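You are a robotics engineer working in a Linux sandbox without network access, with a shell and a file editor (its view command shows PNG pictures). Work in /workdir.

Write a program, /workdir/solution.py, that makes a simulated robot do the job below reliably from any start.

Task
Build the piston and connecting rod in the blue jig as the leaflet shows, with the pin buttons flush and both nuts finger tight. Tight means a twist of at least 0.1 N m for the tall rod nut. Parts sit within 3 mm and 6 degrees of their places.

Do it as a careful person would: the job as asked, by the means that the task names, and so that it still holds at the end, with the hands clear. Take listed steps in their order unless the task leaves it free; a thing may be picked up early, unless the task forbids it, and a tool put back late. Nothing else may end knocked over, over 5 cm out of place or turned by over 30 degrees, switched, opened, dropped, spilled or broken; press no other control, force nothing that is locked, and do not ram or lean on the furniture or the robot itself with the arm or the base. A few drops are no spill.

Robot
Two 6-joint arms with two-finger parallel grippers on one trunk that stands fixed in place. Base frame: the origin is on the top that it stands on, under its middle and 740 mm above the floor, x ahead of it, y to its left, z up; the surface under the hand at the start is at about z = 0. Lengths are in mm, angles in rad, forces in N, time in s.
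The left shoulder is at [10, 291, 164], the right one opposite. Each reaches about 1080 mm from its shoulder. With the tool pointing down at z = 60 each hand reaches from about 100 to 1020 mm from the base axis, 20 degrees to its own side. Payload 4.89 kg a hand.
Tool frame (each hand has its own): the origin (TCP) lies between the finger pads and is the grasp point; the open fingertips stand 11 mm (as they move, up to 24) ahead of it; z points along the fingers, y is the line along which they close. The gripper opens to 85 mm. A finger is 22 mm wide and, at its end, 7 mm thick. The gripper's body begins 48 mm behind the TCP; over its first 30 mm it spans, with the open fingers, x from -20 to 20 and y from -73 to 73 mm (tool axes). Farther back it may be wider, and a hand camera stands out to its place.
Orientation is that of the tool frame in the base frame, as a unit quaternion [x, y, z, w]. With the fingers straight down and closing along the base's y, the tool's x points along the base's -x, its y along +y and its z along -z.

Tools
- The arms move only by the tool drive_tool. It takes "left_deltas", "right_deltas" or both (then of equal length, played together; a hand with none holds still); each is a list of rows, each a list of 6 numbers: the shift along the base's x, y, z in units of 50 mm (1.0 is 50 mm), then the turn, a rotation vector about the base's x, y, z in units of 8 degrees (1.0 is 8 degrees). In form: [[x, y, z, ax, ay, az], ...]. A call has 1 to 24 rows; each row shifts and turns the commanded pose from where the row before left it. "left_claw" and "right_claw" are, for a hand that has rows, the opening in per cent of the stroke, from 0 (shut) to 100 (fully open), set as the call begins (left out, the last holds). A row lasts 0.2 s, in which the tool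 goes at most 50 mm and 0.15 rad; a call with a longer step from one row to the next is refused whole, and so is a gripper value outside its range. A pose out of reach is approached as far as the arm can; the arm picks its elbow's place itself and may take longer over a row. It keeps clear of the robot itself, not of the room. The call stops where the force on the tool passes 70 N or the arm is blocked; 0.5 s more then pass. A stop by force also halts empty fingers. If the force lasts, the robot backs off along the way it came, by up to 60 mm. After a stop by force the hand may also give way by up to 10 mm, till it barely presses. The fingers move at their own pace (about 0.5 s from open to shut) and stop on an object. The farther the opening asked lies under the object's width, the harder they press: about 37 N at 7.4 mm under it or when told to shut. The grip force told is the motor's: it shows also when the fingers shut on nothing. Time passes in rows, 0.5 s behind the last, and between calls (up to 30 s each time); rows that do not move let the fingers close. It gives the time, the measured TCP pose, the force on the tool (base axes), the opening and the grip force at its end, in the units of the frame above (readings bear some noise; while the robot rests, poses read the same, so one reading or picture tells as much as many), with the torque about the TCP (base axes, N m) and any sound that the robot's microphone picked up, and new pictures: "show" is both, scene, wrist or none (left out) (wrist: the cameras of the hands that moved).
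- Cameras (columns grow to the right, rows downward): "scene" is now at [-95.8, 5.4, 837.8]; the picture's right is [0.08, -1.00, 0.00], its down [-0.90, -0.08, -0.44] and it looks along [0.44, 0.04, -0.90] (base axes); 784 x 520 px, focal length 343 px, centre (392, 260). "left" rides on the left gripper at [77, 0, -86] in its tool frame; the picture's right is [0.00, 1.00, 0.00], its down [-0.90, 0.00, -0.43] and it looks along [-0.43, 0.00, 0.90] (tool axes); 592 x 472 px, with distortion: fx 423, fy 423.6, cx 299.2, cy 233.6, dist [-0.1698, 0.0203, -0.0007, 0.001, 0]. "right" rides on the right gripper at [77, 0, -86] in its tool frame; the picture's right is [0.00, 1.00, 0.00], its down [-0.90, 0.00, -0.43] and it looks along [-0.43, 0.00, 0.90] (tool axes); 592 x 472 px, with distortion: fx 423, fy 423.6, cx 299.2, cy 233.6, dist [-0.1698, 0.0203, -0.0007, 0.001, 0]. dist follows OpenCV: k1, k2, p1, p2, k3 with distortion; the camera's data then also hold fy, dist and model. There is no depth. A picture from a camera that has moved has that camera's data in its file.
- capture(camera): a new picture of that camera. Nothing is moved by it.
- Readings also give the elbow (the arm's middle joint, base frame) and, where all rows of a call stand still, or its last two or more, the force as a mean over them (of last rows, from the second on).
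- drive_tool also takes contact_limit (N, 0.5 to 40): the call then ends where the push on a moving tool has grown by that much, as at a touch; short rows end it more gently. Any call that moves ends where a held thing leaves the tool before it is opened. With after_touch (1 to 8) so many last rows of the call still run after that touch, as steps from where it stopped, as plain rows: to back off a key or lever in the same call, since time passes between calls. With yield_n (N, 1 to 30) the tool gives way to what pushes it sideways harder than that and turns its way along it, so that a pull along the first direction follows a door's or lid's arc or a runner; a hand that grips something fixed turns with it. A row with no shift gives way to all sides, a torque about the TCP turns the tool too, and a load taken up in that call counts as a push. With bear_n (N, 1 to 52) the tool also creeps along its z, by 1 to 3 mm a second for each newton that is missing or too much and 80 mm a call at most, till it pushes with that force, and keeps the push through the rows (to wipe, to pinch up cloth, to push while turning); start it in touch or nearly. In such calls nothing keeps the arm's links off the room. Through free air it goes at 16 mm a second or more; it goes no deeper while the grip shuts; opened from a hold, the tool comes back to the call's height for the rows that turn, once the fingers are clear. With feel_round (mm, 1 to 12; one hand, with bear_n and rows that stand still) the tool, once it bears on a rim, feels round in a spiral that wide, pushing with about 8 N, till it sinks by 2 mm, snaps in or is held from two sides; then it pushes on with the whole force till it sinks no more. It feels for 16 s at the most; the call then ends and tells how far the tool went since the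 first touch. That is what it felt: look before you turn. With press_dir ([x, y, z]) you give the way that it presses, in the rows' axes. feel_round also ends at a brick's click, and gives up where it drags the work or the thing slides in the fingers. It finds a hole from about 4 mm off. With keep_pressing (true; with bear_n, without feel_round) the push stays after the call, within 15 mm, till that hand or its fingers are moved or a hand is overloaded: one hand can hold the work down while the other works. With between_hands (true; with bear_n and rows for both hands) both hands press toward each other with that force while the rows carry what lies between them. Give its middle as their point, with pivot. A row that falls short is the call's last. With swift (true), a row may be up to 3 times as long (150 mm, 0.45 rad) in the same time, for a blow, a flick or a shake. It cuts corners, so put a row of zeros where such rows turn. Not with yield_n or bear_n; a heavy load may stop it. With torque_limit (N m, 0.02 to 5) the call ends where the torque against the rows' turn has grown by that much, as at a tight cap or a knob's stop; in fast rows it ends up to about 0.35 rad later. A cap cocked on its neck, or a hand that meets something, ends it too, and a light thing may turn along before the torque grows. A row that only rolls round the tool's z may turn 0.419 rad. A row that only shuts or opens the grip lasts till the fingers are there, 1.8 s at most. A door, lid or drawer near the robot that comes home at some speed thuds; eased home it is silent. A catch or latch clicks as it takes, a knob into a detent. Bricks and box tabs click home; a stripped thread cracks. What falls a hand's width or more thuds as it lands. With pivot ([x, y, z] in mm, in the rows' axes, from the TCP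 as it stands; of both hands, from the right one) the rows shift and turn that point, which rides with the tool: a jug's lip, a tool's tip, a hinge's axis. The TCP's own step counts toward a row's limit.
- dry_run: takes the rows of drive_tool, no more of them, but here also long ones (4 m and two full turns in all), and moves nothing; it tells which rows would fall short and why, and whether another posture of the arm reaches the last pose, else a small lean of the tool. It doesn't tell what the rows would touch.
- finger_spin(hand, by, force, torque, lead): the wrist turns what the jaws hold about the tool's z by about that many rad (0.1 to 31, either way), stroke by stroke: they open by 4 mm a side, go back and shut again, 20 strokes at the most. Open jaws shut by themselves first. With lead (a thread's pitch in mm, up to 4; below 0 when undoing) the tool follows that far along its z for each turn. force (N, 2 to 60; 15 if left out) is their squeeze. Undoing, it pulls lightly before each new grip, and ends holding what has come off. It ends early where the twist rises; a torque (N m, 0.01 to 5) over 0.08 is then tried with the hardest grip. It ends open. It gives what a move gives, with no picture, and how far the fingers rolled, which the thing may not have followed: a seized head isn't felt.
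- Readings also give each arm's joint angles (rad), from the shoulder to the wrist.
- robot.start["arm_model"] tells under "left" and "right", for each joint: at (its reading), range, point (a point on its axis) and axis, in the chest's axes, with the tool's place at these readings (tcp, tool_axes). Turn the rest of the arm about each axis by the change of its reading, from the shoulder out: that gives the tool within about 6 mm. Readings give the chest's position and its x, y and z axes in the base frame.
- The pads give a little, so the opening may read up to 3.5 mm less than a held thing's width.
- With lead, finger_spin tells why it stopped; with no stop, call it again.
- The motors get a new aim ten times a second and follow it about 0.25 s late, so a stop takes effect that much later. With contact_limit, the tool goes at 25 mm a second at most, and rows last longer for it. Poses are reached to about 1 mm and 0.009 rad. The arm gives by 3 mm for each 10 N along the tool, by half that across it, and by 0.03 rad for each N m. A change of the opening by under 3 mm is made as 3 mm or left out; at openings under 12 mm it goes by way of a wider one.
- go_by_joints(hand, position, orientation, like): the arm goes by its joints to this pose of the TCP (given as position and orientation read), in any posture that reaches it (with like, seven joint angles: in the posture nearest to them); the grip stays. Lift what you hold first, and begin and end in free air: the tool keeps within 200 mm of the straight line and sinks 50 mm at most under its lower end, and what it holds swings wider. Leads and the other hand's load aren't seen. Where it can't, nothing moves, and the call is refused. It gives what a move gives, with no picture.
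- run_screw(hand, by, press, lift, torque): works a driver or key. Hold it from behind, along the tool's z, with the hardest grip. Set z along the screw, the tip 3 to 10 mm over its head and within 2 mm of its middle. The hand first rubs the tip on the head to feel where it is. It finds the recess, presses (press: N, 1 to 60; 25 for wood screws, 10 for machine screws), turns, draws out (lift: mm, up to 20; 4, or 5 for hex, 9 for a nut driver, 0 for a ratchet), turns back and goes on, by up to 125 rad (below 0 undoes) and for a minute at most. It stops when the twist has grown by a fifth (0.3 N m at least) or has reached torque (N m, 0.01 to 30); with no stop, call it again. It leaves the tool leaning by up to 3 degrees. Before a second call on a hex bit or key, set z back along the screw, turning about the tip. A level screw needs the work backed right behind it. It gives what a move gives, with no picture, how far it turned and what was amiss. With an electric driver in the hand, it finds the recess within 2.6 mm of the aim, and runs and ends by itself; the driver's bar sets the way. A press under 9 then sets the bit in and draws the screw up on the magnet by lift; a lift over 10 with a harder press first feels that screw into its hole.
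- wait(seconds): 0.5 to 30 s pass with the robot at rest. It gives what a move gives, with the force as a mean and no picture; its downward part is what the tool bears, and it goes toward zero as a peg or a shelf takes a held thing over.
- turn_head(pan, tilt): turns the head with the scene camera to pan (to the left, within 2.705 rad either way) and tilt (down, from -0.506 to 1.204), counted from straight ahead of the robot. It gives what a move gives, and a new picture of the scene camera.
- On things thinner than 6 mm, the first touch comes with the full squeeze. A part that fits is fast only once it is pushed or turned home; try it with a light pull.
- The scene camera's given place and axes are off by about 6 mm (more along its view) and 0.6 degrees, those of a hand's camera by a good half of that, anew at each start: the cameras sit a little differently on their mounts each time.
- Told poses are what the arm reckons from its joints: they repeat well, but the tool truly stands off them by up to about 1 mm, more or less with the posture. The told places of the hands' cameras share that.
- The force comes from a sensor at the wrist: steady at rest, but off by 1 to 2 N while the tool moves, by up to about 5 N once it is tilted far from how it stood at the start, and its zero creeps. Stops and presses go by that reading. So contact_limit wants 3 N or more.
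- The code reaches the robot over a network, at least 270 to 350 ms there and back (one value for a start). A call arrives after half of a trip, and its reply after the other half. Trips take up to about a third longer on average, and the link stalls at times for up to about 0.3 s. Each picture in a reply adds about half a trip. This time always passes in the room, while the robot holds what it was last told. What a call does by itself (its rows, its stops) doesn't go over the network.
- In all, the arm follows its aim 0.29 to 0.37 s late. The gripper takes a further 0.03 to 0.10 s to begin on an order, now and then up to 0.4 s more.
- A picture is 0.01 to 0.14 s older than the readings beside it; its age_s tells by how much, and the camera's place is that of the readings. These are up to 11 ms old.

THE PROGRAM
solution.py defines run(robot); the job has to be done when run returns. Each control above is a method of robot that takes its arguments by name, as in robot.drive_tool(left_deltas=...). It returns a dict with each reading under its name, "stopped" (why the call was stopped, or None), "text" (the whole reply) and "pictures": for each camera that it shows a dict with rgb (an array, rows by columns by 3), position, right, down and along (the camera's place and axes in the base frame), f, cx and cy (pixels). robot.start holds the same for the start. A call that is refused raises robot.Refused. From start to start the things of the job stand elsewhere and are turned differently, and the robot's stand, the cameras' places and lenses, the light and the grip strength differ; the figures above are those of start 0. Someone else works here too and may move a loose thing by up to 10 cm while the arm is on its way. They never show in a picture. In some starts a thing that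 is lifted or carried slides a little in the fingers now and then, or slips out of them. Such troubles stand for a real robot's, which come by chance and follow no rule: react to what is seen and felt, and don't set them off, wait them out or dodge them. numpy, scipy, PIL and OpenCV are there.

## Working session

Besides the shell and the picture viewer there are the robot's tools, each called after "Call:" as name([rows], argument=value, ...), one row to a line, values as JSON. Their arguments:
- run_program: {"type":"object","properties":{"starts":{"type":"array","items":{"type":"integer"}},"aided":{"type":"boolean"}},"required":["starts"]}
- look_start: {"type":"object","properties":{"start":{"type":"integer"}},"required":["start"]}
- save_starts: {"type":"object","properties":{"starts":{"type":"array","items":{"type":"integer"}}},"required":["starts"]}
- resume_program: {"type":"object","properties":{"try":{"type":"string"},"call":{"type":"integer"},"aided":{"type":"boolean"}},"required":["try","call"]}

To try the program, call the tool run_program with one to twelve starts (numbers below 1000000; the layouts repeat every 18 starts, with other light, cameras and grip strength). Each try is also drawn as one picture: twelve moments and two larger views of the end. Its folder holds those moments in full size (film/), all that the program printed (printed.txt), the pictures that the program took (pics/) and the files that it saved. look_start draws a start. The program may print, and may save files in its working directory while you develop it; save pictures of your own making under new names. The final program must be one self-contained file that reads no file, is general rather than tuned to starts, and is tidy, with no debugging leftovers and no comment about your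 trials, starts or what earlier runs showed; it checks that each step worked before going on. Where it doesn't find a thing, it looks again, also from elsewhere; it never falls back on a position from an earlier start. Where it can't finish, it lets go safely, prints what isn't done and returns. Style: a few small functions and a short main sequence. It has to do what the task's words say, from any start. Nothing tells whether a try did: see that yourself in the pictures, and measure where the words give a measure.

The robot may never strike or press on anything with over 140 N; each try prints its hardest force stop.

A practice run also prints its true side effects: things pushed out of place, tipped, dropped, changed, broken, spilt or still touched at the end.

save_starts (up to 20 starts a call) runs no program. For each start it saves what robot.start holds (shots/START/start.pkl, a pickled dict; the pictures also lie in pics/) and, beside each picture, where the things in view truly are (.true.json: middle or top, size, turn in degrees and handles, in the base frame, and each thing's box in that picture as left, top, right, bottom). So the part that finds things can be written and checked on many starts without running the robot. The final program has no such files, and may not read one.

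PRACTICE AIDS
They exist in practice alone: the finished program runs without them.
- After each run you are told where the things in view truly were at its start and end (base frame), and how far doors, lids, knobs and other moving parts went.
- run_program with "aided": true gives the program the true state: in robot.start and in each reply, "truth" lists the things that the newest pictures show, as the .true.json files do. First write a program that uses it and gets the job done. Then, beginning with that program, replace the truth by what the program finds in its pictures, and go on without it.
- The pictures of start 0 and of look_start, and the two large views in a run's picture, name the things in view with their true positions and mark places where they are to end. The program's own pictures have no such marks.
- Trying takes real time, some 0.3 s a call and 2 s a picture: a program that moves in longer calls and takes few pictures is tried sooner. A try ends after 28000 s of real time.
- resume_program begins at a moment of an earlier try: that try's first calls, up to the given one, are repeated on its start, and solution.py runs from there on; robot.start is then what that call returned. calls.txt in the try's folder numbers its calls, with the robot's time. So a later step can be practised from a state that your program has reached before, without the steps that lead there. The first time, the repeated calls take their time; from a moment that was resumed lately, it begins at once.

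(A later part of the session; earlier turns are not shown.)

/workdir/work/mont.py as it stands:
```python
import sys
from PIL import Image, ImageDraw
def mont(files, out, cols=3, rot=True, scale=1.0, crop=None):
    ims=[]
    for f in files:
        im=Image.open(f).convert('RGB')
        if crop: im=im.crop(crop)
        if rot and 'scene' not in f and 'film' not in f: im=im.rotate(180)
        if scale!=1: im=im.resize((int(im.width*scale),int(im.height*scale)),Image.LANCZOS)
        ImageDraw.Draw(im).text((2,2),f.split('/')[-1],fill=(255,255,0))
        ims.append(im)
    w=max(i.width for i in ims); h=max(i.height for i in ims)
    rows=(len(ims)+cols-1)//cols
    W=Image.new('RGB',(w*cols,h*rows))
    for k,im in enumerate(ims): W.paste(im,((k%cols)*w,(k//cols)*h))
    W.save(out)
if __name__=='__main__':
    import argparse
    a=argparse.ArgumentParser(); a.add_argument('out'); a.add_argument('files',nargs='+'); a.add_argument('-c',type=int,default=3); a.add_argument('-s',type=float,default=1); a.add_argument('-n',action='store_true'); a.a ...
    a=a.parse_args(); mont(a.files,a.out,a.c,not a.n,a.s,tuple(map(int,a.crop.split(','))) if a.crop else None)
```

```bash
cd /workdir; cat src/10_geometry.py src/20_models.py
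```

```text
"""Builds the piston and connecting rod in the blue jig, in the leaflet's order.

Lengths are in mm and angles in degrees; a pose is a 4 x 4 matrix. In the frames of the jig and of
the parts, x runs from tower to tower, y along the white line and z up.
"""
import heapq
from collections import namedtuple
from functools import cache, cached_property
from itertools import islice, product

import cv2
import numpy as np
from numpy.linalg import inv, norm
from scipy.spatial import Delaunay, KDTree
from scipy.spatial.distance import cdist
from scipy.spatial.transform import Rotation


class Setback(Exception):
    """Something went wrong that another attempt may put right."""


class Unfinished(Exception):
    """The job cannot go on."""


# ---------------------------------------------------------------- poses

def frame(position=(0, 0, 0), axes=np.eye(3)):
    pose = np.eye(4)
    pose[:3, :3], pose[:3, 3] = axes, position
    return pose


def shift(x=0, y=0, z=0):
    return frame((x, y, z))


def twist(v):
    """The pose for a shift v[:3] and a rotation vector v[3:]."""
    return frame(v[:3], cv2.Rodrigues(np.radians(np.asarray(v[3:], float)))[0])


def turn(axis, angle):
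    return twist(np.eye(6)[3 + "xyz".index(axis)] * angle)


def step_between(a, b):
    """The shift and the rotation vector, along the base's axes, that lead from pose a to pose b."""
    return np.r_[b[:3, 3] - a[:3, 3], np.degrees(Rotation.from_matrix(b[:3, :3] @ a[:3, :3].T).as_rotvec())]


def stepped(pose, step):
    return frame(pose[:3, 3] + step[:3], twist(step)[:3, :3] @ pose[:3, :3])


def apart(a, b):
    """The distance and the angle between two poses."""
    step = step_between(a, b)
    return norm(step[:3]), norm(step[3:])


def line(a, b, pace=45):
    """The poses on the straight way from a to b, each a row of the drive tool from the last."""
    step = step_between(a, b)
    count = int(max(1, np.ceil(norm(step[:3]) / pace), np.ceil(norm(step[3:]) / 8.2)))
    return [stepped(a, step * k / count) for k in range(1, count + 1)]


def raised(pose, height):
    return shift(z=max(height - pose[2, 3], 0)) @ pose


def apply(pose, points):
    return np.asarray(points, float) @ pose[:3, :3].T + pose[:3, 3]


def unit(v):
    return v / (norm(v, axis=-1, keepdims=True) + 1e-12)


def heading(v):
    return np.degrees(np.arctan2(v[1], v[0]))


def wrap(angle, period=360):
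    return (angle + period / 2) % period - period / 2


# ---------------------------------------------------------------- shapes

class Shape:
    """A solid, as edges (two ends, the normals of the two faces) and as triangles that hide things."""

    def __init__(self, edges=(), sharp=(), triangles=()):
        self.edges = np.asarray(edges, float).reshape(-1, 4, 3)
        self.sharp = np.asarray(sharp, bool)
        self.triangles = np.asarray(triangles, float).reshape(-1, 3, 3)

    def __add__(self, other):
        return Shape(np.r_[self.edges, other.edges], np.r_[self.sharp, other.sharp],
                     np.r_[self.triangles, other.triangles])

    def at(self, pose):
        edges = self.edges @ pose[:3, :3].T
        edges[:, :2] += pose[:3, 3]
        return Shape(edges, self.sharp, apply(pose, self.triangles))

    def twice(self):
        return self + self.at(turn("z", 180))

    def cloud(self, gap):
        """Points about `gap` apart all over the skin."""
        a, b, c = self.triangles.transpose(1, 0, 2)
        corners = np.repeat(self.triangles, 1 + (2 * norm(np.cross(b - a, c - a), axis=1) / gap ** 2).astype(int), 0)
        points = np.einsum("ij,ijk->ik", np.random.default_rng(0).dirichlet([0.6] * 3, len(corners)), corners)
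        return points[np.unique(np.round(points / gap) @ (1e8, 1e4, 1), return_index=True)[1]]


def loft(rings, ends=True):
    """The skin over closed outlines that run anticlockwise as seen from the last of them."""
    a = np.asarray(rings, float)
    b = np.roll(a, -1, 1)
    side = unit(np.cross(b[1:] - a[:-1], a[1:] - b[:-1]))
    axis = unit(np.cross(a - a.mean(1, keepdims=True), b - a).sum((0, 1)))
    end = np.broadcast_to(axis, a[:1].shape)
    face = np.r_[-end, side, end]
    edges = np.r_[np.stack([a, b, face[:-1], face[1:]], 2).reshape(-1, 4, 3),
                  np.stack([a[:-1], a[1:], side, np.roll(side, 1, 1)], 2).reshape(-1, 4, 3)]
    triangles = [np.stack([a[:-1], b[:-1], b[1:]], 2), np.stack([a[:-1], b[1:], a[1:]], 2)]
    for ring in (a[0], a[-1]) if ends else ():
        flat = (ring @ np.linalg.svd(axis[None])[2][1:].T).astype(np.float32)
        triangles += [ring[t] for t in Delaunay(flat, qhull_options="QJ").simplices
                      if cv2.pointPolygonTest(flat, flat[t].mean(0).tolist(), False) > 0]
    sharp = (edges[:, 2] * edges[:, 3]).sum(1) < np.cos(np.radians(35))
    return Shape(edges, sharp, np.concatenate([t.reshape(-1, 3, 3) for t in triangles]))


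def box(x0, x1, y0, y1, z0, z1):
    return loft([[(x0, y0, z), (x1, y0, z), (x1, y1, z), (x0, y1, z)] for z in (z0, z1)])


def arc(radius, start, end, count):
    return [(radius * np.cos(a), radius * np.sin(a)) for a in np.radians(np.linspace(start, end, count))]


def lathe(profile, sides=24, ends=True):
    """A (radius, z) profile turned about z."""
    return loft([[(x, y, z) for x, y in arc(r, 0, 360, sides + 1)[:-1]] for r, z in profile], ends)


def slab(outline, y0, y1):
    """An anticlockwise (x, z) outline drawn out along y."""
    return loft([[(x, y, z) for x, z in outline] for y in (y1, y0)])


def bar(a, b, radius):
    """A round bar from a to b with its ends drawn out."""
    along = np.linalg.svd((b - a)[None])[2][::-1].T
    length = (b - a) @ along[:, 2]
    ends = sorted([-0.7 * radius * np.sign(length), length + 0.7 * radius * np.sign(length)])
    return lathe([(radius, z) for z in ends], 8).at(frame(a, along))


def stroke(points, normals):
    """A line on a face: a painted mark or a hole's rim."""
    points = np.asarray(points, float)
    normals = np.broadcast_to(normals, points.shape)[:-1]
    return Shape(np.stack([points[:-1], points[1:], normals, normals], 1), np.ones(len(normals)))


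def rim(radius, z, facing=1):
    return stroke([(x, y, z) for x, y in arc(radius, 0, 360, 21)], (0, 0, facing))


# ---------------------------------------------------------------- the things of the job

ALONG_Y = turn("x", -90)
PISTON_RADIUS, PIN_HALF, STUD_X, STUD_TOP, CAP_SEAT = 28.0, 21.2, 28.6, 33.2, 19.8
JIG_FLOOR, PIN_LEVEL, SPLIT_LEVEL = 36.0, 62.9, 151.0


def jig_shape():
    cheek = [(10.5, 131), (16.9, 131), (16.9, 142.8), (12.5, 142.8), (10.5, 138.2)]
    half = (slab([(35.6, 10), (50, 10), (50, 131), (31.1, 131), (31.1, 120.1), (35.6, 120.1)], -16.9, 16.9)
            + slab([(37.6, 131), (50, 131), (50, 142.8), (39.7, 142.8), (37.6, 138.2)], -10.5, 10.5)
            + slab(cheek, 31.1, 50).at(turn("z", -90)) + slab(cheek, -50, -31.1).at(turn("z", 90)))
    for side in (-1, 1):
        half += lathe([(5.8, 10), (5.8, 13.8)], 6).at(shift(55.4, side * 51.3))
        half += stroke([(side * 1.2, 35.2, 10.05), (side * 1.2, 61, 10.05)], (0, 0, 1))
    return (half.twice() + box(-65.6, 65.6, -61.8, 61.8, 0, 10) + box(-35.1, 35.1, -35.1, 35.1, 10, JIG_FLOOR)
            + lathe([(33.9, JIG_FLOOR), (33.9, 41.9), (30, 41.9), (30, JIG_FLOOR)], 40, False))


def piston_shape():
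    x, z = np.array(arc(8.2, 0, 360, 25)).T
    y = np.sqrt(PISTON_RADIUS ** 2 - x * x)
    boss = lathe([(7.5, 10.6), (12, 10.6), (12, 24.6)], 20, False).at(shift(z=26.9) @ ALONG_Y)
    bore = stroke(np.c_[x, y + 0.05, z + 26.9], unit(np.c_[x, y, 0 * x]))
    wall = lathe([(PISTON_RADIUS, 0), (PISTON_RADIUS, 48), (24.6, 48), (24.6, 8)], 40, False)
    return wall + (boss + bore).twice() + Shape(triangles=lathe([(27, 0), (27, 8)], 12).triangles)


def rod_shape():
    big_end = slab([(-37, 0), (-37, -19.8)] + arc(24.5, 234, 306, 7) + [(37, -19.8), (37, 0)]
                   + arc(19.2, 360, 180, 15), -10, 10)
    shank = slab([(-11.8, -22), (-7, -79), (7, -79), (11.8, -22)], -5.5, 5.5)
    eye = lathe([(8, -9.2), (12.1, -9.2), (12.1, 9.2), (8, 9.2)], 20, False).at(shift(z=-88) @ ALONG_Y)
    stud = lathe([(3.85, 0), (3.85, STUD_TOP - 1.5), (2.75, STUD_TOP)], 14).at(shift(STUD_X))
    return big_end + shank + eye + stud.twice()


def pin_shape():
    profile = [(4.2, -PIN_HALF), (6.4, -PIN_HALF), (7.05, 1.4 - PIN_HALF)]
    return lathe(profile + [(r, -z) for r, z in profile[::-1]], 24, False).at(ALONG_Y) + Shape(
        triangles=lathe([(6, 2 - PIN_HALF), (6, PIN_HALF - 2)], 8).at(ALONG_Y).triangles)


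def shell_shape():
    def band(inner, outer, y0, y1):
        return slab(arc(outer, 180, 360, 15) + arc(inner, 360, 180, 15), y0, y1)
    return band(16.9, 19, -11.1, 11.1) + band(16.9, 23.5, 11.1, 12.6).twice()


def cap_shape():
    half = [(36.7, 0), (36.7, CAP_SEAT)] + arc(24.8, 53, 69, 3) + [(8.9, 34.8)]
    holes = (rim(4.4, CAP_SEAT + 0.05) + rim(4.4, -0.05, -1)).at(shift(STUD_X)).twice()
    return slab(half + [(-x, z) for x, z in half[::-1]] + arc(19, 180, 0, 15), -9.8, 9.8) + holes


def nut_shape():
    hexagon = lathe([(7.55, 2), (7.55, 15.4)], 6)
    return lathe([(8.3, 0), (8.3, 1.5), (6.5, 2.3)], 20) + hexagon + rim(4.1, 15.45) + rim(4.1, -0.05, -1)


def rack_shape():
    post = (box(27.3, 47.9, -19.7, 19.7, 9.8, 95) + box(38, 47.9, -19.7, 19.7, 95, 102)
            + box(27.3, 38, 11.7, 19.7, 95, 102) + box(27.3, 38, -19.7, -11.7, 95, 102))
    return box(-52, 52, -34, 34, 0, 9.8) + post.twice()


def vee_block(x, y, half, top, mouth, thick):
    outline = [(-half, 12), (half, 12), (half, top), (mouth, top), (0, top - mouth), (-mouth, top), (-half, top)]
    return slab(outline, -thick / 2, thick / 2).at(shift(x, y))


def button_post(x, y):
    return box(x - 9, x + 9, y - 6, y + 6, 12, 47)


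SHAPES = {
    "jig": jig_shape(),
    "rack": rack_shape(),
    "pin board": box(-55, 55, -48, 48, 0, 12) + vee_block(28, 0, 17, 37.4, 9, 12) + button_post(-30, 12.2),
    "bearing board": (box(-85, 85, -95, 95, 0, 12) + vee_block(45, 55, 26.8, 39.3, 18.7, 14)
                      + vee_block(45, -5, 29, 38.7, 21, 14) + button_post(-55, 72.4)),
    "leaflet": slab([(-96, 0), (96, 0), (60, 265), (56, 265)], -210, 210),
    "piston": piston_shape(),
    "rod": rod_shape(),
    "pin": pin_shape(),
    "button": lathe([(7, 0), (7, 5), (4, 5), (4, 17)], 20).at(ALONG_Y),
    "shell": shell_shape(),
    "gauge": lathe([(16.7, -13), (16.7, 13)], 32).at(ALONG_Y),
    "cap": cap_shape(),
    "nut": nut_shape(),
}

# Where the holders keep their parts.
KEPT = {
    "rod": ("rack", shift(z=114.5)),
    "pin": ("pin board", shift(28, 0, 38.3)),
    "first button": ("pin board", shift(-30, 0.2, 37.6) @ turn("x", 4)),
    "second button": ("bearing board", shift(-55, 60.4, 37.6) @ turn("x", 4)),
    "lower shell": ("bearing board", shift(45, -5, 44.3)),
    "gauge": ("bearing board", shift(45, 55, 44.3)),
    "upper shell": ("bearing board", shift(45, -60, 12) @ turn("y", 180)),
}


def kind_of(name):
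    return name if name in SHAPES else name.split()[-1]


def shape_of(name):
    return SHAPES[kind_of(name)]


@cache
def skin(kind, fine):
    """Balls (x, y, z, radius) that cover a thing: mere points if fine, else few and with some slack."""
    size = norm(np.ptp(SHAPES[kind].triangles, axis=(0, 1)))
    gap = max(1.2, size / 150) if fine else max(7, size / 25)
    points = SHAPES[kind].cloud(gap)
    return np.c_[points, np.full(len(points), 0 if fine else 0.6 * gap)]


def skin_at(name, pose, fine=False):
    balls = skin(kind_of(name), fine)
    return np.c_[apply(pose, balls[:, :3]), balls[:, 3]]
```

```bash
cd /workdir; cat src/25_robot.py src/30_vision.py
```

```text
# ---------------------------------------------------------------- the robot's shape

SIDES = {"left": 1, "right": -1}
ARM_BASE = np.array([60.0, 420.0, 164.0])
UPPER_ARM, FOREARM, SIDE_STEP, WRIST_LINK, HAND_LENGTH, WIDE_OPEN = 425, 392, 134, 100, 242, 85
DOWN = turn("y", 180)
CAMERA = frame((77, 0, -86), np.array([[0, 1, 0], [-0.9019, 0, -0.432], [-0.432, 0, 0.9019]]).T)
MAST = [(np.array(a, float), np.array(b, float), radius) for a, b, radius in (
    ((0, 0, 0), (-10, 0, 55), 52), ((-40, 0, 98), (56, 0, 98), 28), ((11, 0, 107), (-170, 0, 830), 20))]
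TABLE = np.array([[0, 0, -1e8, 1e8]])


def tip_reach(opening):
    """How far the fingertips stand ahead of the TCP."""
    return np.sqrt(57.5 ** 2 - (opening / 2 - 5.5) ** 2) - 33


def hand_boxes(opening):
    """Half of the hand, as x, y and z ranges in the tool's frame: pad, its back, knuckle, palm, camera."""
    y, tip = opening / 2, tip_reach(opening)
    return np.array([(-11, 11, y, y + 7.5, tip - 37.5, tip), (-7.5, 7.5, y + 7.5, y + 13.5, tip - 45, tip - 6),
                     (-19, 19, y + 2, y + 33, tip - 60, tip - 40), (-20, 20, 0, max(62, y + 31), -80, -48),
                     (-55, 101, 0, 16, -120, -84)])


def finger_shape(opening):
    """What the hand's own camera sees of it."""
    y, tip = opening / 2, tip_reach(opening)
    link = loft([[(x, b + d, z) for x, d in ((-20, 0), (20, 0), (20, 24), (-20, 24))]
                 for b, z in ((3, -80), (y + 1, tip - 40))])
    return (box(*hand_boxes(opening)[0]) + box(-8, 8, y + 7.5, y + 14.5, tip - 40, tip - 5)
            + box(-19, 19, y + 2, y + 35, tip - 60, tip - 36) + link).twice()


def mirrored(pose, side):
    mirror = np.diag([1, SIDES[side], 1, 1])
    return mirror @ pose @ mirror


def posture_of(side, pose):
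    """The arm's swing, the wrist's reach and height from the shoulder, and the hand's pitch, lean and roll."""
    pose = mirrored(pose, side)
    x, z = pose[:3, 0], pose[:3, 2]
    wrist = pose[:3, 3] - HAND_LENGTH * z - ARM_BASE
    swing = np.arctan2(wrist[1], wrist[0]) + np.arcsin(min(SIDE_STEP / norm(wrist[:2]), 1))
    ahead, outward = np.array([[np.cos(swing), np.sin(swing), 0], [-np.sin(swing), np.cos(swing), 0]])
    link = unit(np.cross(z, outward))
    wrist -= WRIST_LINK * link
    hand = np.arctan2(-link[2], link @ ahead), np.arcsin(z @ outward), np.arctan2(np.cross(link, x) @ z, -link @ x)
    return np.r_[np.degrees(swing), wrist @ ahead, wrist[2], np.degrees(hand)]


def pose_of(side, posture):
    swing, reach, height, pitch, lean, roll = posture
    wrist = frame(ARM_BASE) @ turn("z", swing) @ shift(reach, -SIDE_STEP, height) @ turn("y", pitch)
    hand = shift(WRIST_LINK) @ turn("x", lean) @ turn("z", roll) @ DOWN @ shift(z=HAND_LENGTH)
    return mirrored(wrist @ hand, side)


def within_range(posture):
    swing, reach, height, _, _, roll = posture
    return abs(swing) < 165 and abs(roll) < 171 and reach > 0 and 157 < np.hypot(reach, height) < 795


def links(side, pose):
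    """The arm as bars (two ends, radius): base, shoulder, upper arm, elbow, forearm, wrist, hand."""
    swing, reach, height = posture_of(side, pose)[:3]
    span = np.hypot(reach, height)
    rise = np.arctan2(height, reach) + np.arccos(
        np.clip((UPPER_ARM ** 2 + span ** 2 - FOREARM ** 2) / (2 * UPPER_ARM * span), -1, 1))
    x, z = UPPER_ARM * np.cos(rise), UPPER_ARM * np.sin(rise)
    joints = [(0, 0, -164), (0, 0, 0), (0, -138, 0), (x, -138, z), (x, -7, z), (reach, -7, height),
              (reach, -SIDE_STEP, height)]
    joints = np.r_[apply(frame(ARM_BASE) @ turn("z", swing), joints) * (1, SIDES[side], 1),
                   apply(pose, [(0, 0, -HAND_LENGTH), (0, 0, -115)])]
    hand = apply(pose, [(0, -48, -52), (0, 48, -52), (-30, 0, -100), (82, 0, -100), (0, 0, -52), (0, 0, 5)])
    return list(zip(joints, joints[1:], (75, 64, 55, 60, 45, 42, 42, 40))) + list(zip(hand[::2], hand[1::2], [24] * 3))


def balls_along(bars):
    return np.concatenate([np.linspace(np.r_[a, radius], np.r_[b, radius], 2 + int(norm(b - a) / radius))
                           for a, b, radius in bars])


def box_gap(boxes, pose, balls):
    """The least distance from the boxes of a hand at `pose`, and their mirror images, to the balls."""
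    points = (balls[:, :3] - pose[:3, 3]) @ pose[:3, :3]
    points[:, 1] = abs(points[:, 1])
    out = np.maximum(boxes[:, None, 0::2] - points, points - boxes[:, None, 1::2])
    return (norm(np.maximum(out, 0), axis=2) + np.minimum(out.max(2), 0) - balls[:, 3]).min(initial=99)


def ball_gap(some, others):
    return (cdist(some[:, :3], others[:, :3]) - some[:, 3:] - others[:, 3]).min(initial=99)


class Room:
    """What one arm has to keep clear of: the things, the mast, the other arm and itself."""

    def __init__(self, side, things, other_links):
        self.side, self.things = side, things
        self.robot = balls_along(MAST + other_links)
        self.rough = np.concatenate([TABLE] + [skin_at(*thing) for thing in things.items()])

    @cached_property
    def fine(self):
        return KDTree(np.concatenate([np.zeros((0, 3))] + [skin_at(*thing, True)[:, :3] for thing in self.things.items()]),
                      balanced_tree=False)

    def clearance(self, pose, opening, load=None):
        """How near the hand and its load come to the things; -99 where the arm cannot stand so."""
        if not within_range(posture_of(self.side, pose)):
            return -99
        boxes, bars = hand_boxes(opening), links(self.side, pose)
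        arm = balls_along(bars[2:8])[3:]
        whole = boxes if load is None else np.r_[boxes, [load]]
        if min(box_gap(whole, pose, np.r_[self.robot, balls_along(bars[:3])]), ball_gap(arm, self.robot)) < 12:
            return -99
        near = self.rough[norm(self.rough[:, :3] - pose[:3, 3], axis=1) - self.rough[:, 3] < 220]
        fingers = box_gap(boxes[:2], pose, near)
        if fingers < 4:
            points = self.fine.data[self.fine.query_ball_point(pose[:3, 3], 32 + opening / 2)]
            fingers = box_gap(boxes[:2], pose, np.r_[TABLE, np.c_[points, np.zeros(len(points))]])
        return min(fingers, box_gap(whole[2:], pose, near), ball_gap(arm, self.rough[::3]))

    def route(self, start, goal, opening, load=None):
        """The lowest clear way up, across and down to the goal, or None."""
        for height in np.arange(min(start[2, 3], goal[2, 3]), 600, 30):
            top = raised(goal, height)
            way = [raised(start, height)] + across_to(self.side, raised(start, height), top)
            if all(self.clearance(pose, opening, load) > 22 for pose in way[len(way) // 2::-1] + way[len(way) // 2:]):
                clear = all(self.clearance(pose, opening, load) > 0 for pose in line(top, goal, 30))
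                return way + [top, goal] if clear else None
        return None


def across_to(side, start, goal):
    """The poses on the way from posture to posture, which leads round the base and unwinds the wrist."""
    a, b = posture_of(side, start), posture_of(side, goal)
    poses = [pose_of(side, posture) for posture in np.linspace(a, b, 9)]
    count = max(max(apart(p, q) / np.array([44, 8])) for p, q in zip(poses, poses[1:]))
    return [pose_of(side, posture) for posture in np.linspace(a, b, 2 + int(8 * count))[1:]]


# ---------------------------------------------------------------- pictures

class View:
    """A picture with its camera; `blind` holds triangles of what stands before the scene."""

    def __init__(self, picture):
        u, _, vt = np.linalg.svd(np.array([picture["right"], picture["down"], picture["along"]]).T)
        self.pose = self.told = frame(picture["position"], u @ vt)
        self.focus = np.array([picture["f"], picture.get("fy", picture["f"])])
        self.centre = np.array([picture["cx"], picture["cy"]]) - 0.5
        self.lens = np.array(picture.get("dist", np.zeros(5)), float)
        self.image = cv2.GaussianBlur(np.asarray(picture["rgb"], np.float32), (0, 0), 0.7)
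        self.blind = np.zeros((0, 3, 3))

    @property
    def eye(self):
        return self.pose[:3, 3]

    def project(self, points):
        q = (points - self.eye) @ self.pose[:3, :3]
        x = q[..., :2] / np.maximum(q[..., 2:], 1.0)
        r2 = np.minimum((x * x).sum(-1, keepdims=True), 2.0)
        k1, k2, skew = self.lens[0], self.lens[1], self.lens[[3, 2]]
        return (x * (1 + k1 * r2 + k2 * r2 * r2 + 2 * (x @ skew)[..., None]) + r2 * skew) * self.focus + self.centre

    def on_level(self, pixels, z):
        """The points at height z that these pixels look at."""
        flat = (np.asarray(pixels, float).reshape(-1, 1, 2) - self.centre) / self.focus
        flat = cv2.undistortPointsIter(flat, np.eye(3), self.lens, None, None, (3, 20, 1e-8))[:, 0]
        rays = np.c_[flat, np.ones(len(flat))] @ self.pose[:3, :3].T
        return self.eye + rays * (z - self.eye[2]) / np.minimum(rays[:, 2:], -0.05)

    def frames(self, points, margin=3):
        pixels = self.project(points)
        inside = (pixels > margin) & (pixels < np.array(self.image.shape[1::-1]) - 1 - margin)
        return inside.all(-1) & ((points - self.eye) @ self.pose[:3, 2] > 20)

    def sample(self, pixels):
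        pixels = pixels.astype(np.float32)
        return cv2.remap(self.image, pixels[..., 0], pixels[..., 1], cv2.INTER_LINEAR,
                         borderMode=cv2.BORDER_REPLICATE)


def hidden(eye, points, triangles):
    """Which of the points lie behind one of the triangles."""
    a, b, c = (triangles - eye).astype(np.float32).transpose(1, 0, 2)
    rays = (points - eye - 0.6 * unit(points - eye)).astype(np.float32)
    volume = (np.cross(a, b) * c).sum(1)
    solid = abs(volume) > 1e-2
    u, v, w = (rays @ (np.cross(p, q)[solid] / volume[solid, None]).T for p, q in ((a, b), (b, c), (c, a)))
    return ((np.minimum(np.minimum(u, v), w) > 0) & (u + v + w > 1)).any(1)


def outline(view, solid, cover=Shape(), gap=3.0):
    """Points on the edges of a solid that the view shows, `gap` pixels apart, and their directions."""
    a, b, n1, n2 = solid.edges.transpose(1, 0, 2)
    front1, front2 = ((view.eye - a) * n1).sum(1) > 0, ((view.eye - a) * n2).sum(1) > 0
    shown = np.where(solid.sharp, front1 | front2, front1 != front2)
    a, b = a[shown], b[shown]
    length = np.clip(norm(view.project(a) - view.project(b), axis=1), 1e-6, 700)
    ends = np.r_[0, np.cumsum(length)]
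    marks = np.arange(gap / 2, ends[-1], gap)
    edge = np.searchsorted(ends, marks) - 1
    points = a[edge] + (b - a)[edge] * ((marks - ends[edge]) / length[edge])[:, None]
    keep = view.frames(points)
    keep[keep] = ~hidden(view.eye, points[keep], np.r_[solid.triangles, cover.triangles, view.blind])
    return points[keep], unit(b - a)[edge[keep]]


def across(view, points, directions):
    """The pixels of points on edges, and the edges' normals in the picture."""
    pixels = view.project(points)
    return pixels, unit(view.project(points + 0.2 * directions) - pixels)[:, ::-1] * (1, -1)


def edge_offsets(view, pixels, normals, reach):
    """How far along each normal the likeliest edge in the picture lies, and how clear it is (0 to 1)."""
    span = np.arange(-reach - 1.5, reach + 1.51, 0.5)
    line = pixels[:, None] + normals[:, None] * span[:, None]
    profile = sum(view.sample(line + normals[:, None, ::-1] * (k, -k)) for k in (-1.5, 0, 1.5)) / 3
    slope = norm(profile[:, 2:] - profile[:, :-2], axis=2)
    low, mid, high, span = slope[:, :-2], slope[:, 1:-1], slope[:, 2:], span[2:-2]
    merit = (mid >= low) * (mid > high) * np.sqrt(mid) * np.exp(-0.5 * (span / (0.6 * reach)) ** 2)
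    best = np.arange(len(pixels)), merit.argmax(1)
    low, mid, high = low[best], mid[best], high[best]
    offsets = span[best[1]] + np.clip(0.25 * (low - high) / np.minimum(low + high - 2 * mid, -1e-6), -0.5, 0.5)
    return offsets, np.clip((mid - 2) / 8, 0, 1) * (merit[best] > 0)


def edge_equations(view, solid, cover, pivot, reach):
    """For a twist about `pivot`: how it moves the solid's edges in the picture, how far they should go, weights."""
    points, directions = outline(view, solid, cover)
    if len(points) < 3:
        return np.zeros((0, 6)), np.zeros(0), np.zeros(0)
    pixels, normals = across(view, points, directions)
    local = apply(inv(pivot), points)
    slopes = [((view.project(apply(pivot @ twist(0.01 * e), local)) - pixels) * normals).sum(1) / 0.01
              for e in np.eye(6)]
    return (np.array(slopes).T,) + edge_offsets(view, pixels, normals, reach)


def solve_robustly(slopes, offsets, weights, reach, spread, so_far):
    """The step that best closes the offsets, heeding outliers little and the total's expected spread."""
    stiffness = 1 / np.maximum(spread, 1e-4) ** 2
    step = np.zeros(len(spread))
    for _ in range(6):
        w = 0.3 * weights / (1 + ((offsets - slopes @ step) / (0.3 * reach)) ** 2) ** 2
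        step = np.linalg.solve(slopes.T @ (slopes * w[:, None]) + np.diag(stiffness),
                               slopes.T @ (w * offsets) - stiffness * so_far)
    return step


def fit(shape, pose, views, spread, cover=Shape(), reaches=(5, 4, 3, 2, 2), pivot=np.eye(4)):
    """Moves a shape onto the edges in the views; `spread` is how far each twist about `pivot` may go.

    Gives the pose and the share of the shape's edges that the views bear out."""
    total = np.zeros(6)
    for reach in reaches:
        solid = shape.at(pose)
        rows = [edge_equations(view, solid, cover, pose @ pivot, reach) for view in views]
        slopes, offsets, weights = (np.concatenate(part) for part in zip(*rows))
        if len(offsets) < 10:
            return pose, 0.0
        step = solve_robustly(slopes, offsets, weights, reach, np.array(spread, float), total)
        pose, total = pose @ pivot @ twist(step) @ inv(pivot), total + step
    return pose, float(np.mean(weights * (abs(offsets - slopes @ step) < 1.0)))
```

```bash
cd /workdir; cat src/40_arms.py work/exp8.py
```

```text
# ---------------------------------------------------------------- moving and looking

ROW_UNITS = np.array([50, 50, 50, 8, 8, 8])
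ASIDE, FAR_ASIDE = 20, 120


class Arm:
    """One arm, with what it was last told, what it holds and how its camera sits."""

    def __init__(self, robot, side):
        self.robot, self.side, self.reading = robot, side, robot.start
        self.aim, self.opening = self.pose, self.width
        self.mount = np.eye(4)
        self.holds = self.grip = self.post = None
        self.parked = 0

    @property
    def pose(self):
        axes = Rotation.from_quat(self.reading[self.side + "_orientation"]).as_matrix()
        return frame(self.reading[self.side + "_position"], axes)

    @property
    def width(self):
        return self.reading[self.side + "_width"]

    @property
    def load(self):
        """The box about the held part, in the tool's frame."""
        return None if self.holds is None else load_box(self.holds, self.grip)

    def rows(self, poses):
        steps = [step_between(a, b) / ROW_UNITS for a, b in zip([self.aim] + poses, poses)]
        return {self.side + "_deltas": np.array(steps).tolist()}

    def drive(self, poses, opening=None, **limits):
        """Plays one row for each pose. Gives the reason if the robot stopped."""
        self.opening = self.opening if opening is None else min(opening, WIDE_OPEN)
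        claw = {self.side + "_claw": 100 * self.opening / WIDE_OPEN} if opening is not None else {}
        self.reading = self.robot.drive_tool(**self.rows(poses), **claw, **limits)
        self.parked, miss = 0, step_between(poses[-1], self.pose)
        lost = self.reading["stopped"] or norm(miss[:3]) > 3 or norm(miss[3:]) > 2
        self.aim = self.pose if lost else stepped(poses[-1], miss * (0 if limits else 0.5))
        return self.reading["stopped"]

    def glide(self, poses, pace=45, opening=None, **limits):
        """Moves through the poses on straight lines. Gives the reason if the robot stopped."""
        poses = [p for a, b in zip([self.aim] + poses, poses) for p in line(a, b, pace)]
        while poses:
            poses = line(self.aim, poses[0], 49) + poses[1:]
            if self.drive(poses[:24], opening, **limits):
                return self.reading["stopped"]
            poses = poses[24:]
        return None

    def move(self, poses, pace=45, opening=None, **limits):
        """Glides to the last pose, or raises a setback."""
        stopped = self.glide(poses, pace, opening, **limits)
        if stopped or apart(self.pose, poses[-1])[0] > 5:
            raise Setback(f"the {self.side} arm did not get there ({stopped or 'it fell short'})")

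    def settle(self, pose):
        for _ in range(2):
            if any(np.greater(apart(self.pose, pose), (0.6, 0.5))):
                self.move([pose], 10)

    def set_jaws(self, opening):
        self.drive([self.aim], opening)

    def fault(self, poses):
        """Why the arm could not go through the poses, if so."""
        try:
            reply = self.robot.dry_run(**self.rows(poses))
        except self.robot.Refused as refusal:
            return str(refusal)
        return None if "every row is in reach" in reply else reply["text"]


def load_box(name, grip):
    points = skin_at(name, inv(grip))[:, :3]
    return np.c_[points.min(0) - 2, points.max(0) + 2].ravel()


class Cell:
    """The two arms and what is known of the things about them."""

    def __init__(self, robot):
        self.robot = robot
        self.arms = [Arm(robot, side) for side in SIDES]
        self.things, self.last_seen = {}, {}
        self.kept, self.built = set(KEPT), []

    def other(self, arm):
        return self.arms[arm is self.arms[0]]

    def free_arms(self):
        return [arm for arm in self.arms if arm.post is None]

    def other_place(self, arm, swing):
        """Where the other hand will be once it has been asked to swing aside."""
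        other = self.other(arm)
        stays = other.post is not None or other.parked >= swing
        return other.aim if stays else pose_of(other.side, (swing, 330, 600, 0, 0, 0))

    def room(self, arm, swing=FAR_ASIDE):
        return Room(arm.side, dict(self.things), links(self.other(arm).side, self.other_place(arm, swing)))

    def solid(self, without=()):
        """All known things as one shape."""
        return sum((shape_of(name).at(pose) for name, pose in self.things.items() if name not in without), Shape())

    def look(self, arm):
        view = View(self.robot.capture(camera=arm.side)["pictures"][arm.side])
        view.arm, view.opening, view.tool = arm, arm.width, view.told @ inv(CAMERA)
        view.pose = view.told @ arm.mount
        bars = MAST + links(arm.side, arm.pose)[:3] + links(self.other(arm).side, self.other(arm).pose)
        view.blind = sum((bar(*link) for link in bars), finger_shape(arm.width).at(view.tool)).triangles
        return view


def follow(arm, route, opening=None):
    """Goes up first, so that the corner is not cut and the jaws open in free air."""
    if apart(arm.aim, route[0])[0] > 3:
        arm.move(route[:1])
    arm.move(route[1:], opening=opening)


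def park(cell, arm, swing):
    goal = cell.other_place(cell.other(arm), swing)
    if goal is not arm.aim:
        route = cell.room(arm, swing=0).route(arm.aim, goal, arm.width, arm.load)
        if route is None:
            raise Setback(f"the {arm.side} arm has no way out")
        follow(arm, route)
        arm.parked = swing


def travel(cell, arm, goal, opening=None, then=()):
    """Takes the hand to the goal, provided that it can go on to the poses in `then`. Tells whether it did."""
    widest = max(arm.width, opening or 0)
    for swing in (ASIDE, FAR_ASIDE):
        room = cell.room(arm, swing)
        route = room.route(arm.aim, goal, widest, arm.load)
        if route is None or any(room.clearance(pose, opening or widest) == -99 for pose in then):
            continue
        park(cell, cell.other(arm), swing)
        trial = route[:1] + route[-2:0:-(len(route) // 5 + 1)][::-1] + [goal]
        for pose in then:
            leg = across_to(arm.side, trial[-1], pose)
            trial += leg[::-max(len(leg) // 4 + 1, 6)][::-1]
        fault = arm.fault(trial[:24])
        if fault is None:
            follow(arm, route, opening)
            return True
        if "other arm" not in fault:
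            break
    return False


def look_at(cell, target, distance, yaw=None, slant=0):
    """A picture of the target, taken as nearly as can be with the hand at this yaw and the sight at this slant."""
    options, cover = [], cell.solid().triangles
    for arm in cell.free_arms():
        room = cell.room(arm)
        for turned, slanted in product(range(0, 360, 30), {slant, 0, 20, 35}):
            sight = frame(target) @ turn("z", turned) @ turn("y", -slanted) @ shift(z=distance)
            pose = sight @ turn("y", 15) @ DOWN @ frame(-CAMERA[:3, 3])
            posture = posture_of(arm.side, pose)
            change = abs(posture[5] - posture_of(arm.side, arm.aim)[5]) / 8 if yaw is None else abs(wrap(turned - yaw))
            cost = change + abs(slanted - slant) + 0.2 * max(-target[1] * SIDES[arm.side], 0) + 40 * bool(arm.parked)
            options.append((cost, len(options), arm, room, pose, sight[:3, 3]))
    for _, _, arm, room, pose, eye in sorted(options):
        robot = np.r_[room.robot, balls_along(links(arm.side, pose)[:3])]
        sight = np.linspace(np.r_[target, 0] + 0.1 * np.r_[eye - target, 0], np.r_[eye, 0], 12)
        if (room.clearance(pose, WIDE_OPEN) > 22 and ball_gap(sight, robot) > 10
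                and travel(cell, arm, pose, WIDE_OPEN)):
            return [cell.look(arm)]
    return []
import pickle,time
def run(robot):
    cell=Cell(robot); L,R=cell.arms
    park(cell,R,ASIDE) if R.pose[1,3]<-L.pose[1,3] else park(cell,L,ASIDE)
    views=[]
    t=time.process_time()
    for x,y in ((390,330),(110,330),(110,110),(390,110),(390,-110),(110,-110),(110,-330),(390,-330)):
        v=look_at(cell,np.array([x,y,0.]),430); views+=v
        print((x,y),[(w.arm.side,w.eye.round(),w.arm.reading['t']) for w in v],round(time.process_time()-t,1))
    park(cell,R,ASIDE); park(cell,L,ASIDE)
    s=View(robot.capture(camera='scene')['pictures']['scene']); im=s.image
    m=((im[...,2]>1.5*im[...,0])&(im[...,2]>1.15*im[...,1])&(im[...,2]<190)); ys,xs=np.nonzero(m); P=s.on_level(np.c_[xs,ys],60)
    P=P[(abs(P[:,1])<160)&(P[:,0]>90)&(P[:,0]<420)]; c=np.median(P,0); print('jig',c)
    for arm in (R,L):
        o=cell.other(arm); park(cell,o,ASIDE); o.post=True
        for yaw,slant,d in ((-80,30,370),(0,10,340),(80,30,370),(150*SIDES[arm.side]*-1,20,350)):
            v=look_at(cell,np.array([c[0],c[1],60.]),d,yaw,slant); views+=v
            print(yaw,[(w.arm.side,w.eye.round(),w.arm.reading['t']) for w in v],round(time.process_time()-t,1))
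        o.post=None
    for v in views: v.side=v.arm.side; del v.arm
    s.side='scene'
    pickle.dump([dict(v.__dict__,image=v.image.astype(np.float16)) for v in views+[s]],open('views.pkl','wb'))
```

Call:
run_program(starts=[0])

```text
start 0: the program ran to its end; ended at 102 s after 56 calls; force stops 0; side effects: none; picture: runs/014_start0/film.png
truly, at the start (base frame, mm): new piston middle [457.0, 57.0, 24.0], turned 179.0 degrees; connecting rod middle [302.0, 165.0, 80.0], turned -77.0 degrees; gudgeon pin middle [264.0, 305.0, 38.0], turned -56.0 degrees; pin button middle [316.0, 332.0, 38.0], turned 124.0 degrees; bearing shell middle [368.0, -220.0, 32.0], turned -89.0 degrees; crankpin gauge middle [367.0, -160.0, 44.0], turned -89.0 degrees; bearing shell middle [368.0, -275.0, 24.0], turned -89.0 degrees; rod cap middle [179.0, -273.0, 18.0], turned -70.0 degrees; tall rod nut middle [254.0, -370.0, 8.0], turned 149.0 degrees; tall rod nut middle [442.0, -282.0, 8.0], turned 23.0 degrees; leaflet middle [642.0, 20.0, 133.0], turned -90.0 degrees; rod rack middle [302.0, 165.0, 51.0], turned -77.0 degrees; bearing board middle [323.0, -216.0, 24.0], turned -89.0 degrees
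truly, at the end (base frame, mm): new piston middle [457.0, 57.0, 24.0], turned 179.0 degrees; connecting rod middle [302.0, 165.0, 80.0], turned -77.0 degrees; gudgeon pin middle [264.0, 305.0, 38.0], turned -56.0 degrees; pin button middle [267.0, -148.0, 38.0], turned 90.0 degrees; bearing shell middle [368.0, -220.0, 32.0], turned -89.0 degrees; crankpin gauge middle [367.0, -160.0, 44.0], turned -89.0 degrees; bearing shell middle [368.0, -275.0, 24.0], turned -89.0 degrees; rod cap middle [179.0, -273.0, 18.0], turned -70.0 degrees; tall rod nut middle [254.0, -370.0, 8.0], turned 149.0 degrees; tall rod nut middle [442.0, -282.0, 8.0], turned 23.0 degrees; rod rack middle [302.0, 165.0, 51.0], turned -77.0 degrees; bearing board middle [323.0, -216.0, 24.0], turned -89.0 degrees; leaflet middle [642.0, 20.0, 133.0], turned -90.0 degrees; pin board middle [287.0, 321.0, 24.0], turned -56.0 degrees
(390, 330) [('left', array([390., 329., 430.]), 5.5)] 0.1
(110, 330) [('left', array([110., 329., 430.]), 10.2)] 0.2
(110, 110) [('left', array([110., 109., 431.]), 14.1)] 0.3
(390, 110) [('left', array([391., 109., 430.]), 18.0)] 0.5
(390, -110) [('left', array([ 390., -112.,  431.]), 21.6)] 0.6
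(110, -110) [('left', array([ 111., -110.,  430.]), 30.5)] 0.8
(110, -330) [('right', array([ 110., -330.,  431.]), 45.3)] 0.9
(390, -330) [('right', array([ 389., -330.,  431.]), 49.2)] 1.1
jig [262.38663918 -20.69693495  60.        ]
-80 [('right', array([262., 164., 382.]), 58.0)] 1.2
0 [('right', array([203., -20., 396.]), 62.7)] 1.3
80 [('right', array([ 262., -205.,  382.]), 67.4)] 1.4
150 [('right', array([366., -80., 391.]), 71.3)] 1.5
-80 [('left', array([263., 164., 381.]), 82.2)] 1.6
0 [('left', array([204., -22., 395.]), 86.8)] 1.7
80 [('left', array([ 263., -206.,  380.]), 91.5)] 1.8
-150 [('left', array([366.,  39., 390.]), 101.0)] 1.9
```

```bash
cd /workdir; ls runs/014_start0 runs/014_start0/pics; cat runs/014_start0/calls.txt | cut -c1-150 | head -70; python3 work/mont.py work/m.png runs/014_start0/pics/*.png -c 4 -s 0.7
```

```text
runs/014_start0:
calls.txt
film
film.png
pics
printed.txt
solution.py
views.pkl

runs/014_start0/pics:
000_left.json
000_left.png
000_right.json
000_right.png
000_scene.json
000_scene.png
005_left.json
005_left.png
008_left.json
008_left.png
012_left.json
012_left.png
016_left.json
016_left.png
019_left.json
019_left.png
024_left.json
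024_left.png
031_right.json
031_right.png
035_right.json
035_right.png
037_scene.json
037_scene.png
041_right.json
041_right.png
044_right.json
044_right.png
048_right.json
048_right.png
052_right.json
052_right.png
057_left.json
057_left.png
061_left.json
061_left.png
065_left.json
065_left.png
070_left.json
070_left.png
1 2.3 s drive_tool
2 2.7 s dry_run
3 5.5 s drive_tool
4 5.8 s capture
5 6.4 s dry_run
6 10.2 s drive_tool
7 10.5 s capture
8 11.1 s dry_run
9 14.1 s drive_tool
10 14.4 s capture
11 15.1 s dry_run
12 18.0 s drive_tool
13 18.4 s capture
14 19.0 s dry_run
15 21.6 s drive_tool
16 21.9 s capture
17 27.2 s drive_tool
18 27.6 s dry_run
19 30.5 s drive_tool
20 30.9 s capture
21 37.0 s drive_tool
22 37.3 s dry_run
23 43.1 s drive_tool
24 45.3 s drive_tool
25 45.6 s capture
26 46.2 s dry_run
27 49.2 s drive_tool
28 49.5 s capture
29 52.5 s drive_tool
30 52.8 s capture
31 53.4 s dry_run
32 58.0 s drive_tool
33 58.4 s capture
34 58.9 s dry_run
35 62.7 s drive_tool
36 63.0 s capture
37 63.6 s dry_run
38 67.4 s drive_tool
39 67.7 s capture
40 68.3 s dry_run
41 71.3 s drive_tool
42 71.6 s capture
43 77.6 s drive_tool
44 78.0 s dry_run
45 82.2 s drive_tool
46 82.5 s capture
47 83.1 s dry_run
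48 86.8 s drive_tool
49 87.2 s capture
50 87.8 s dry_run
51 91.5 s drive_tool
52 91.9 s capture
53 92.5 s dry_run
54 98.3 s drive_tool
55 101.0 s drive_tool
56 101.4 s capture
```

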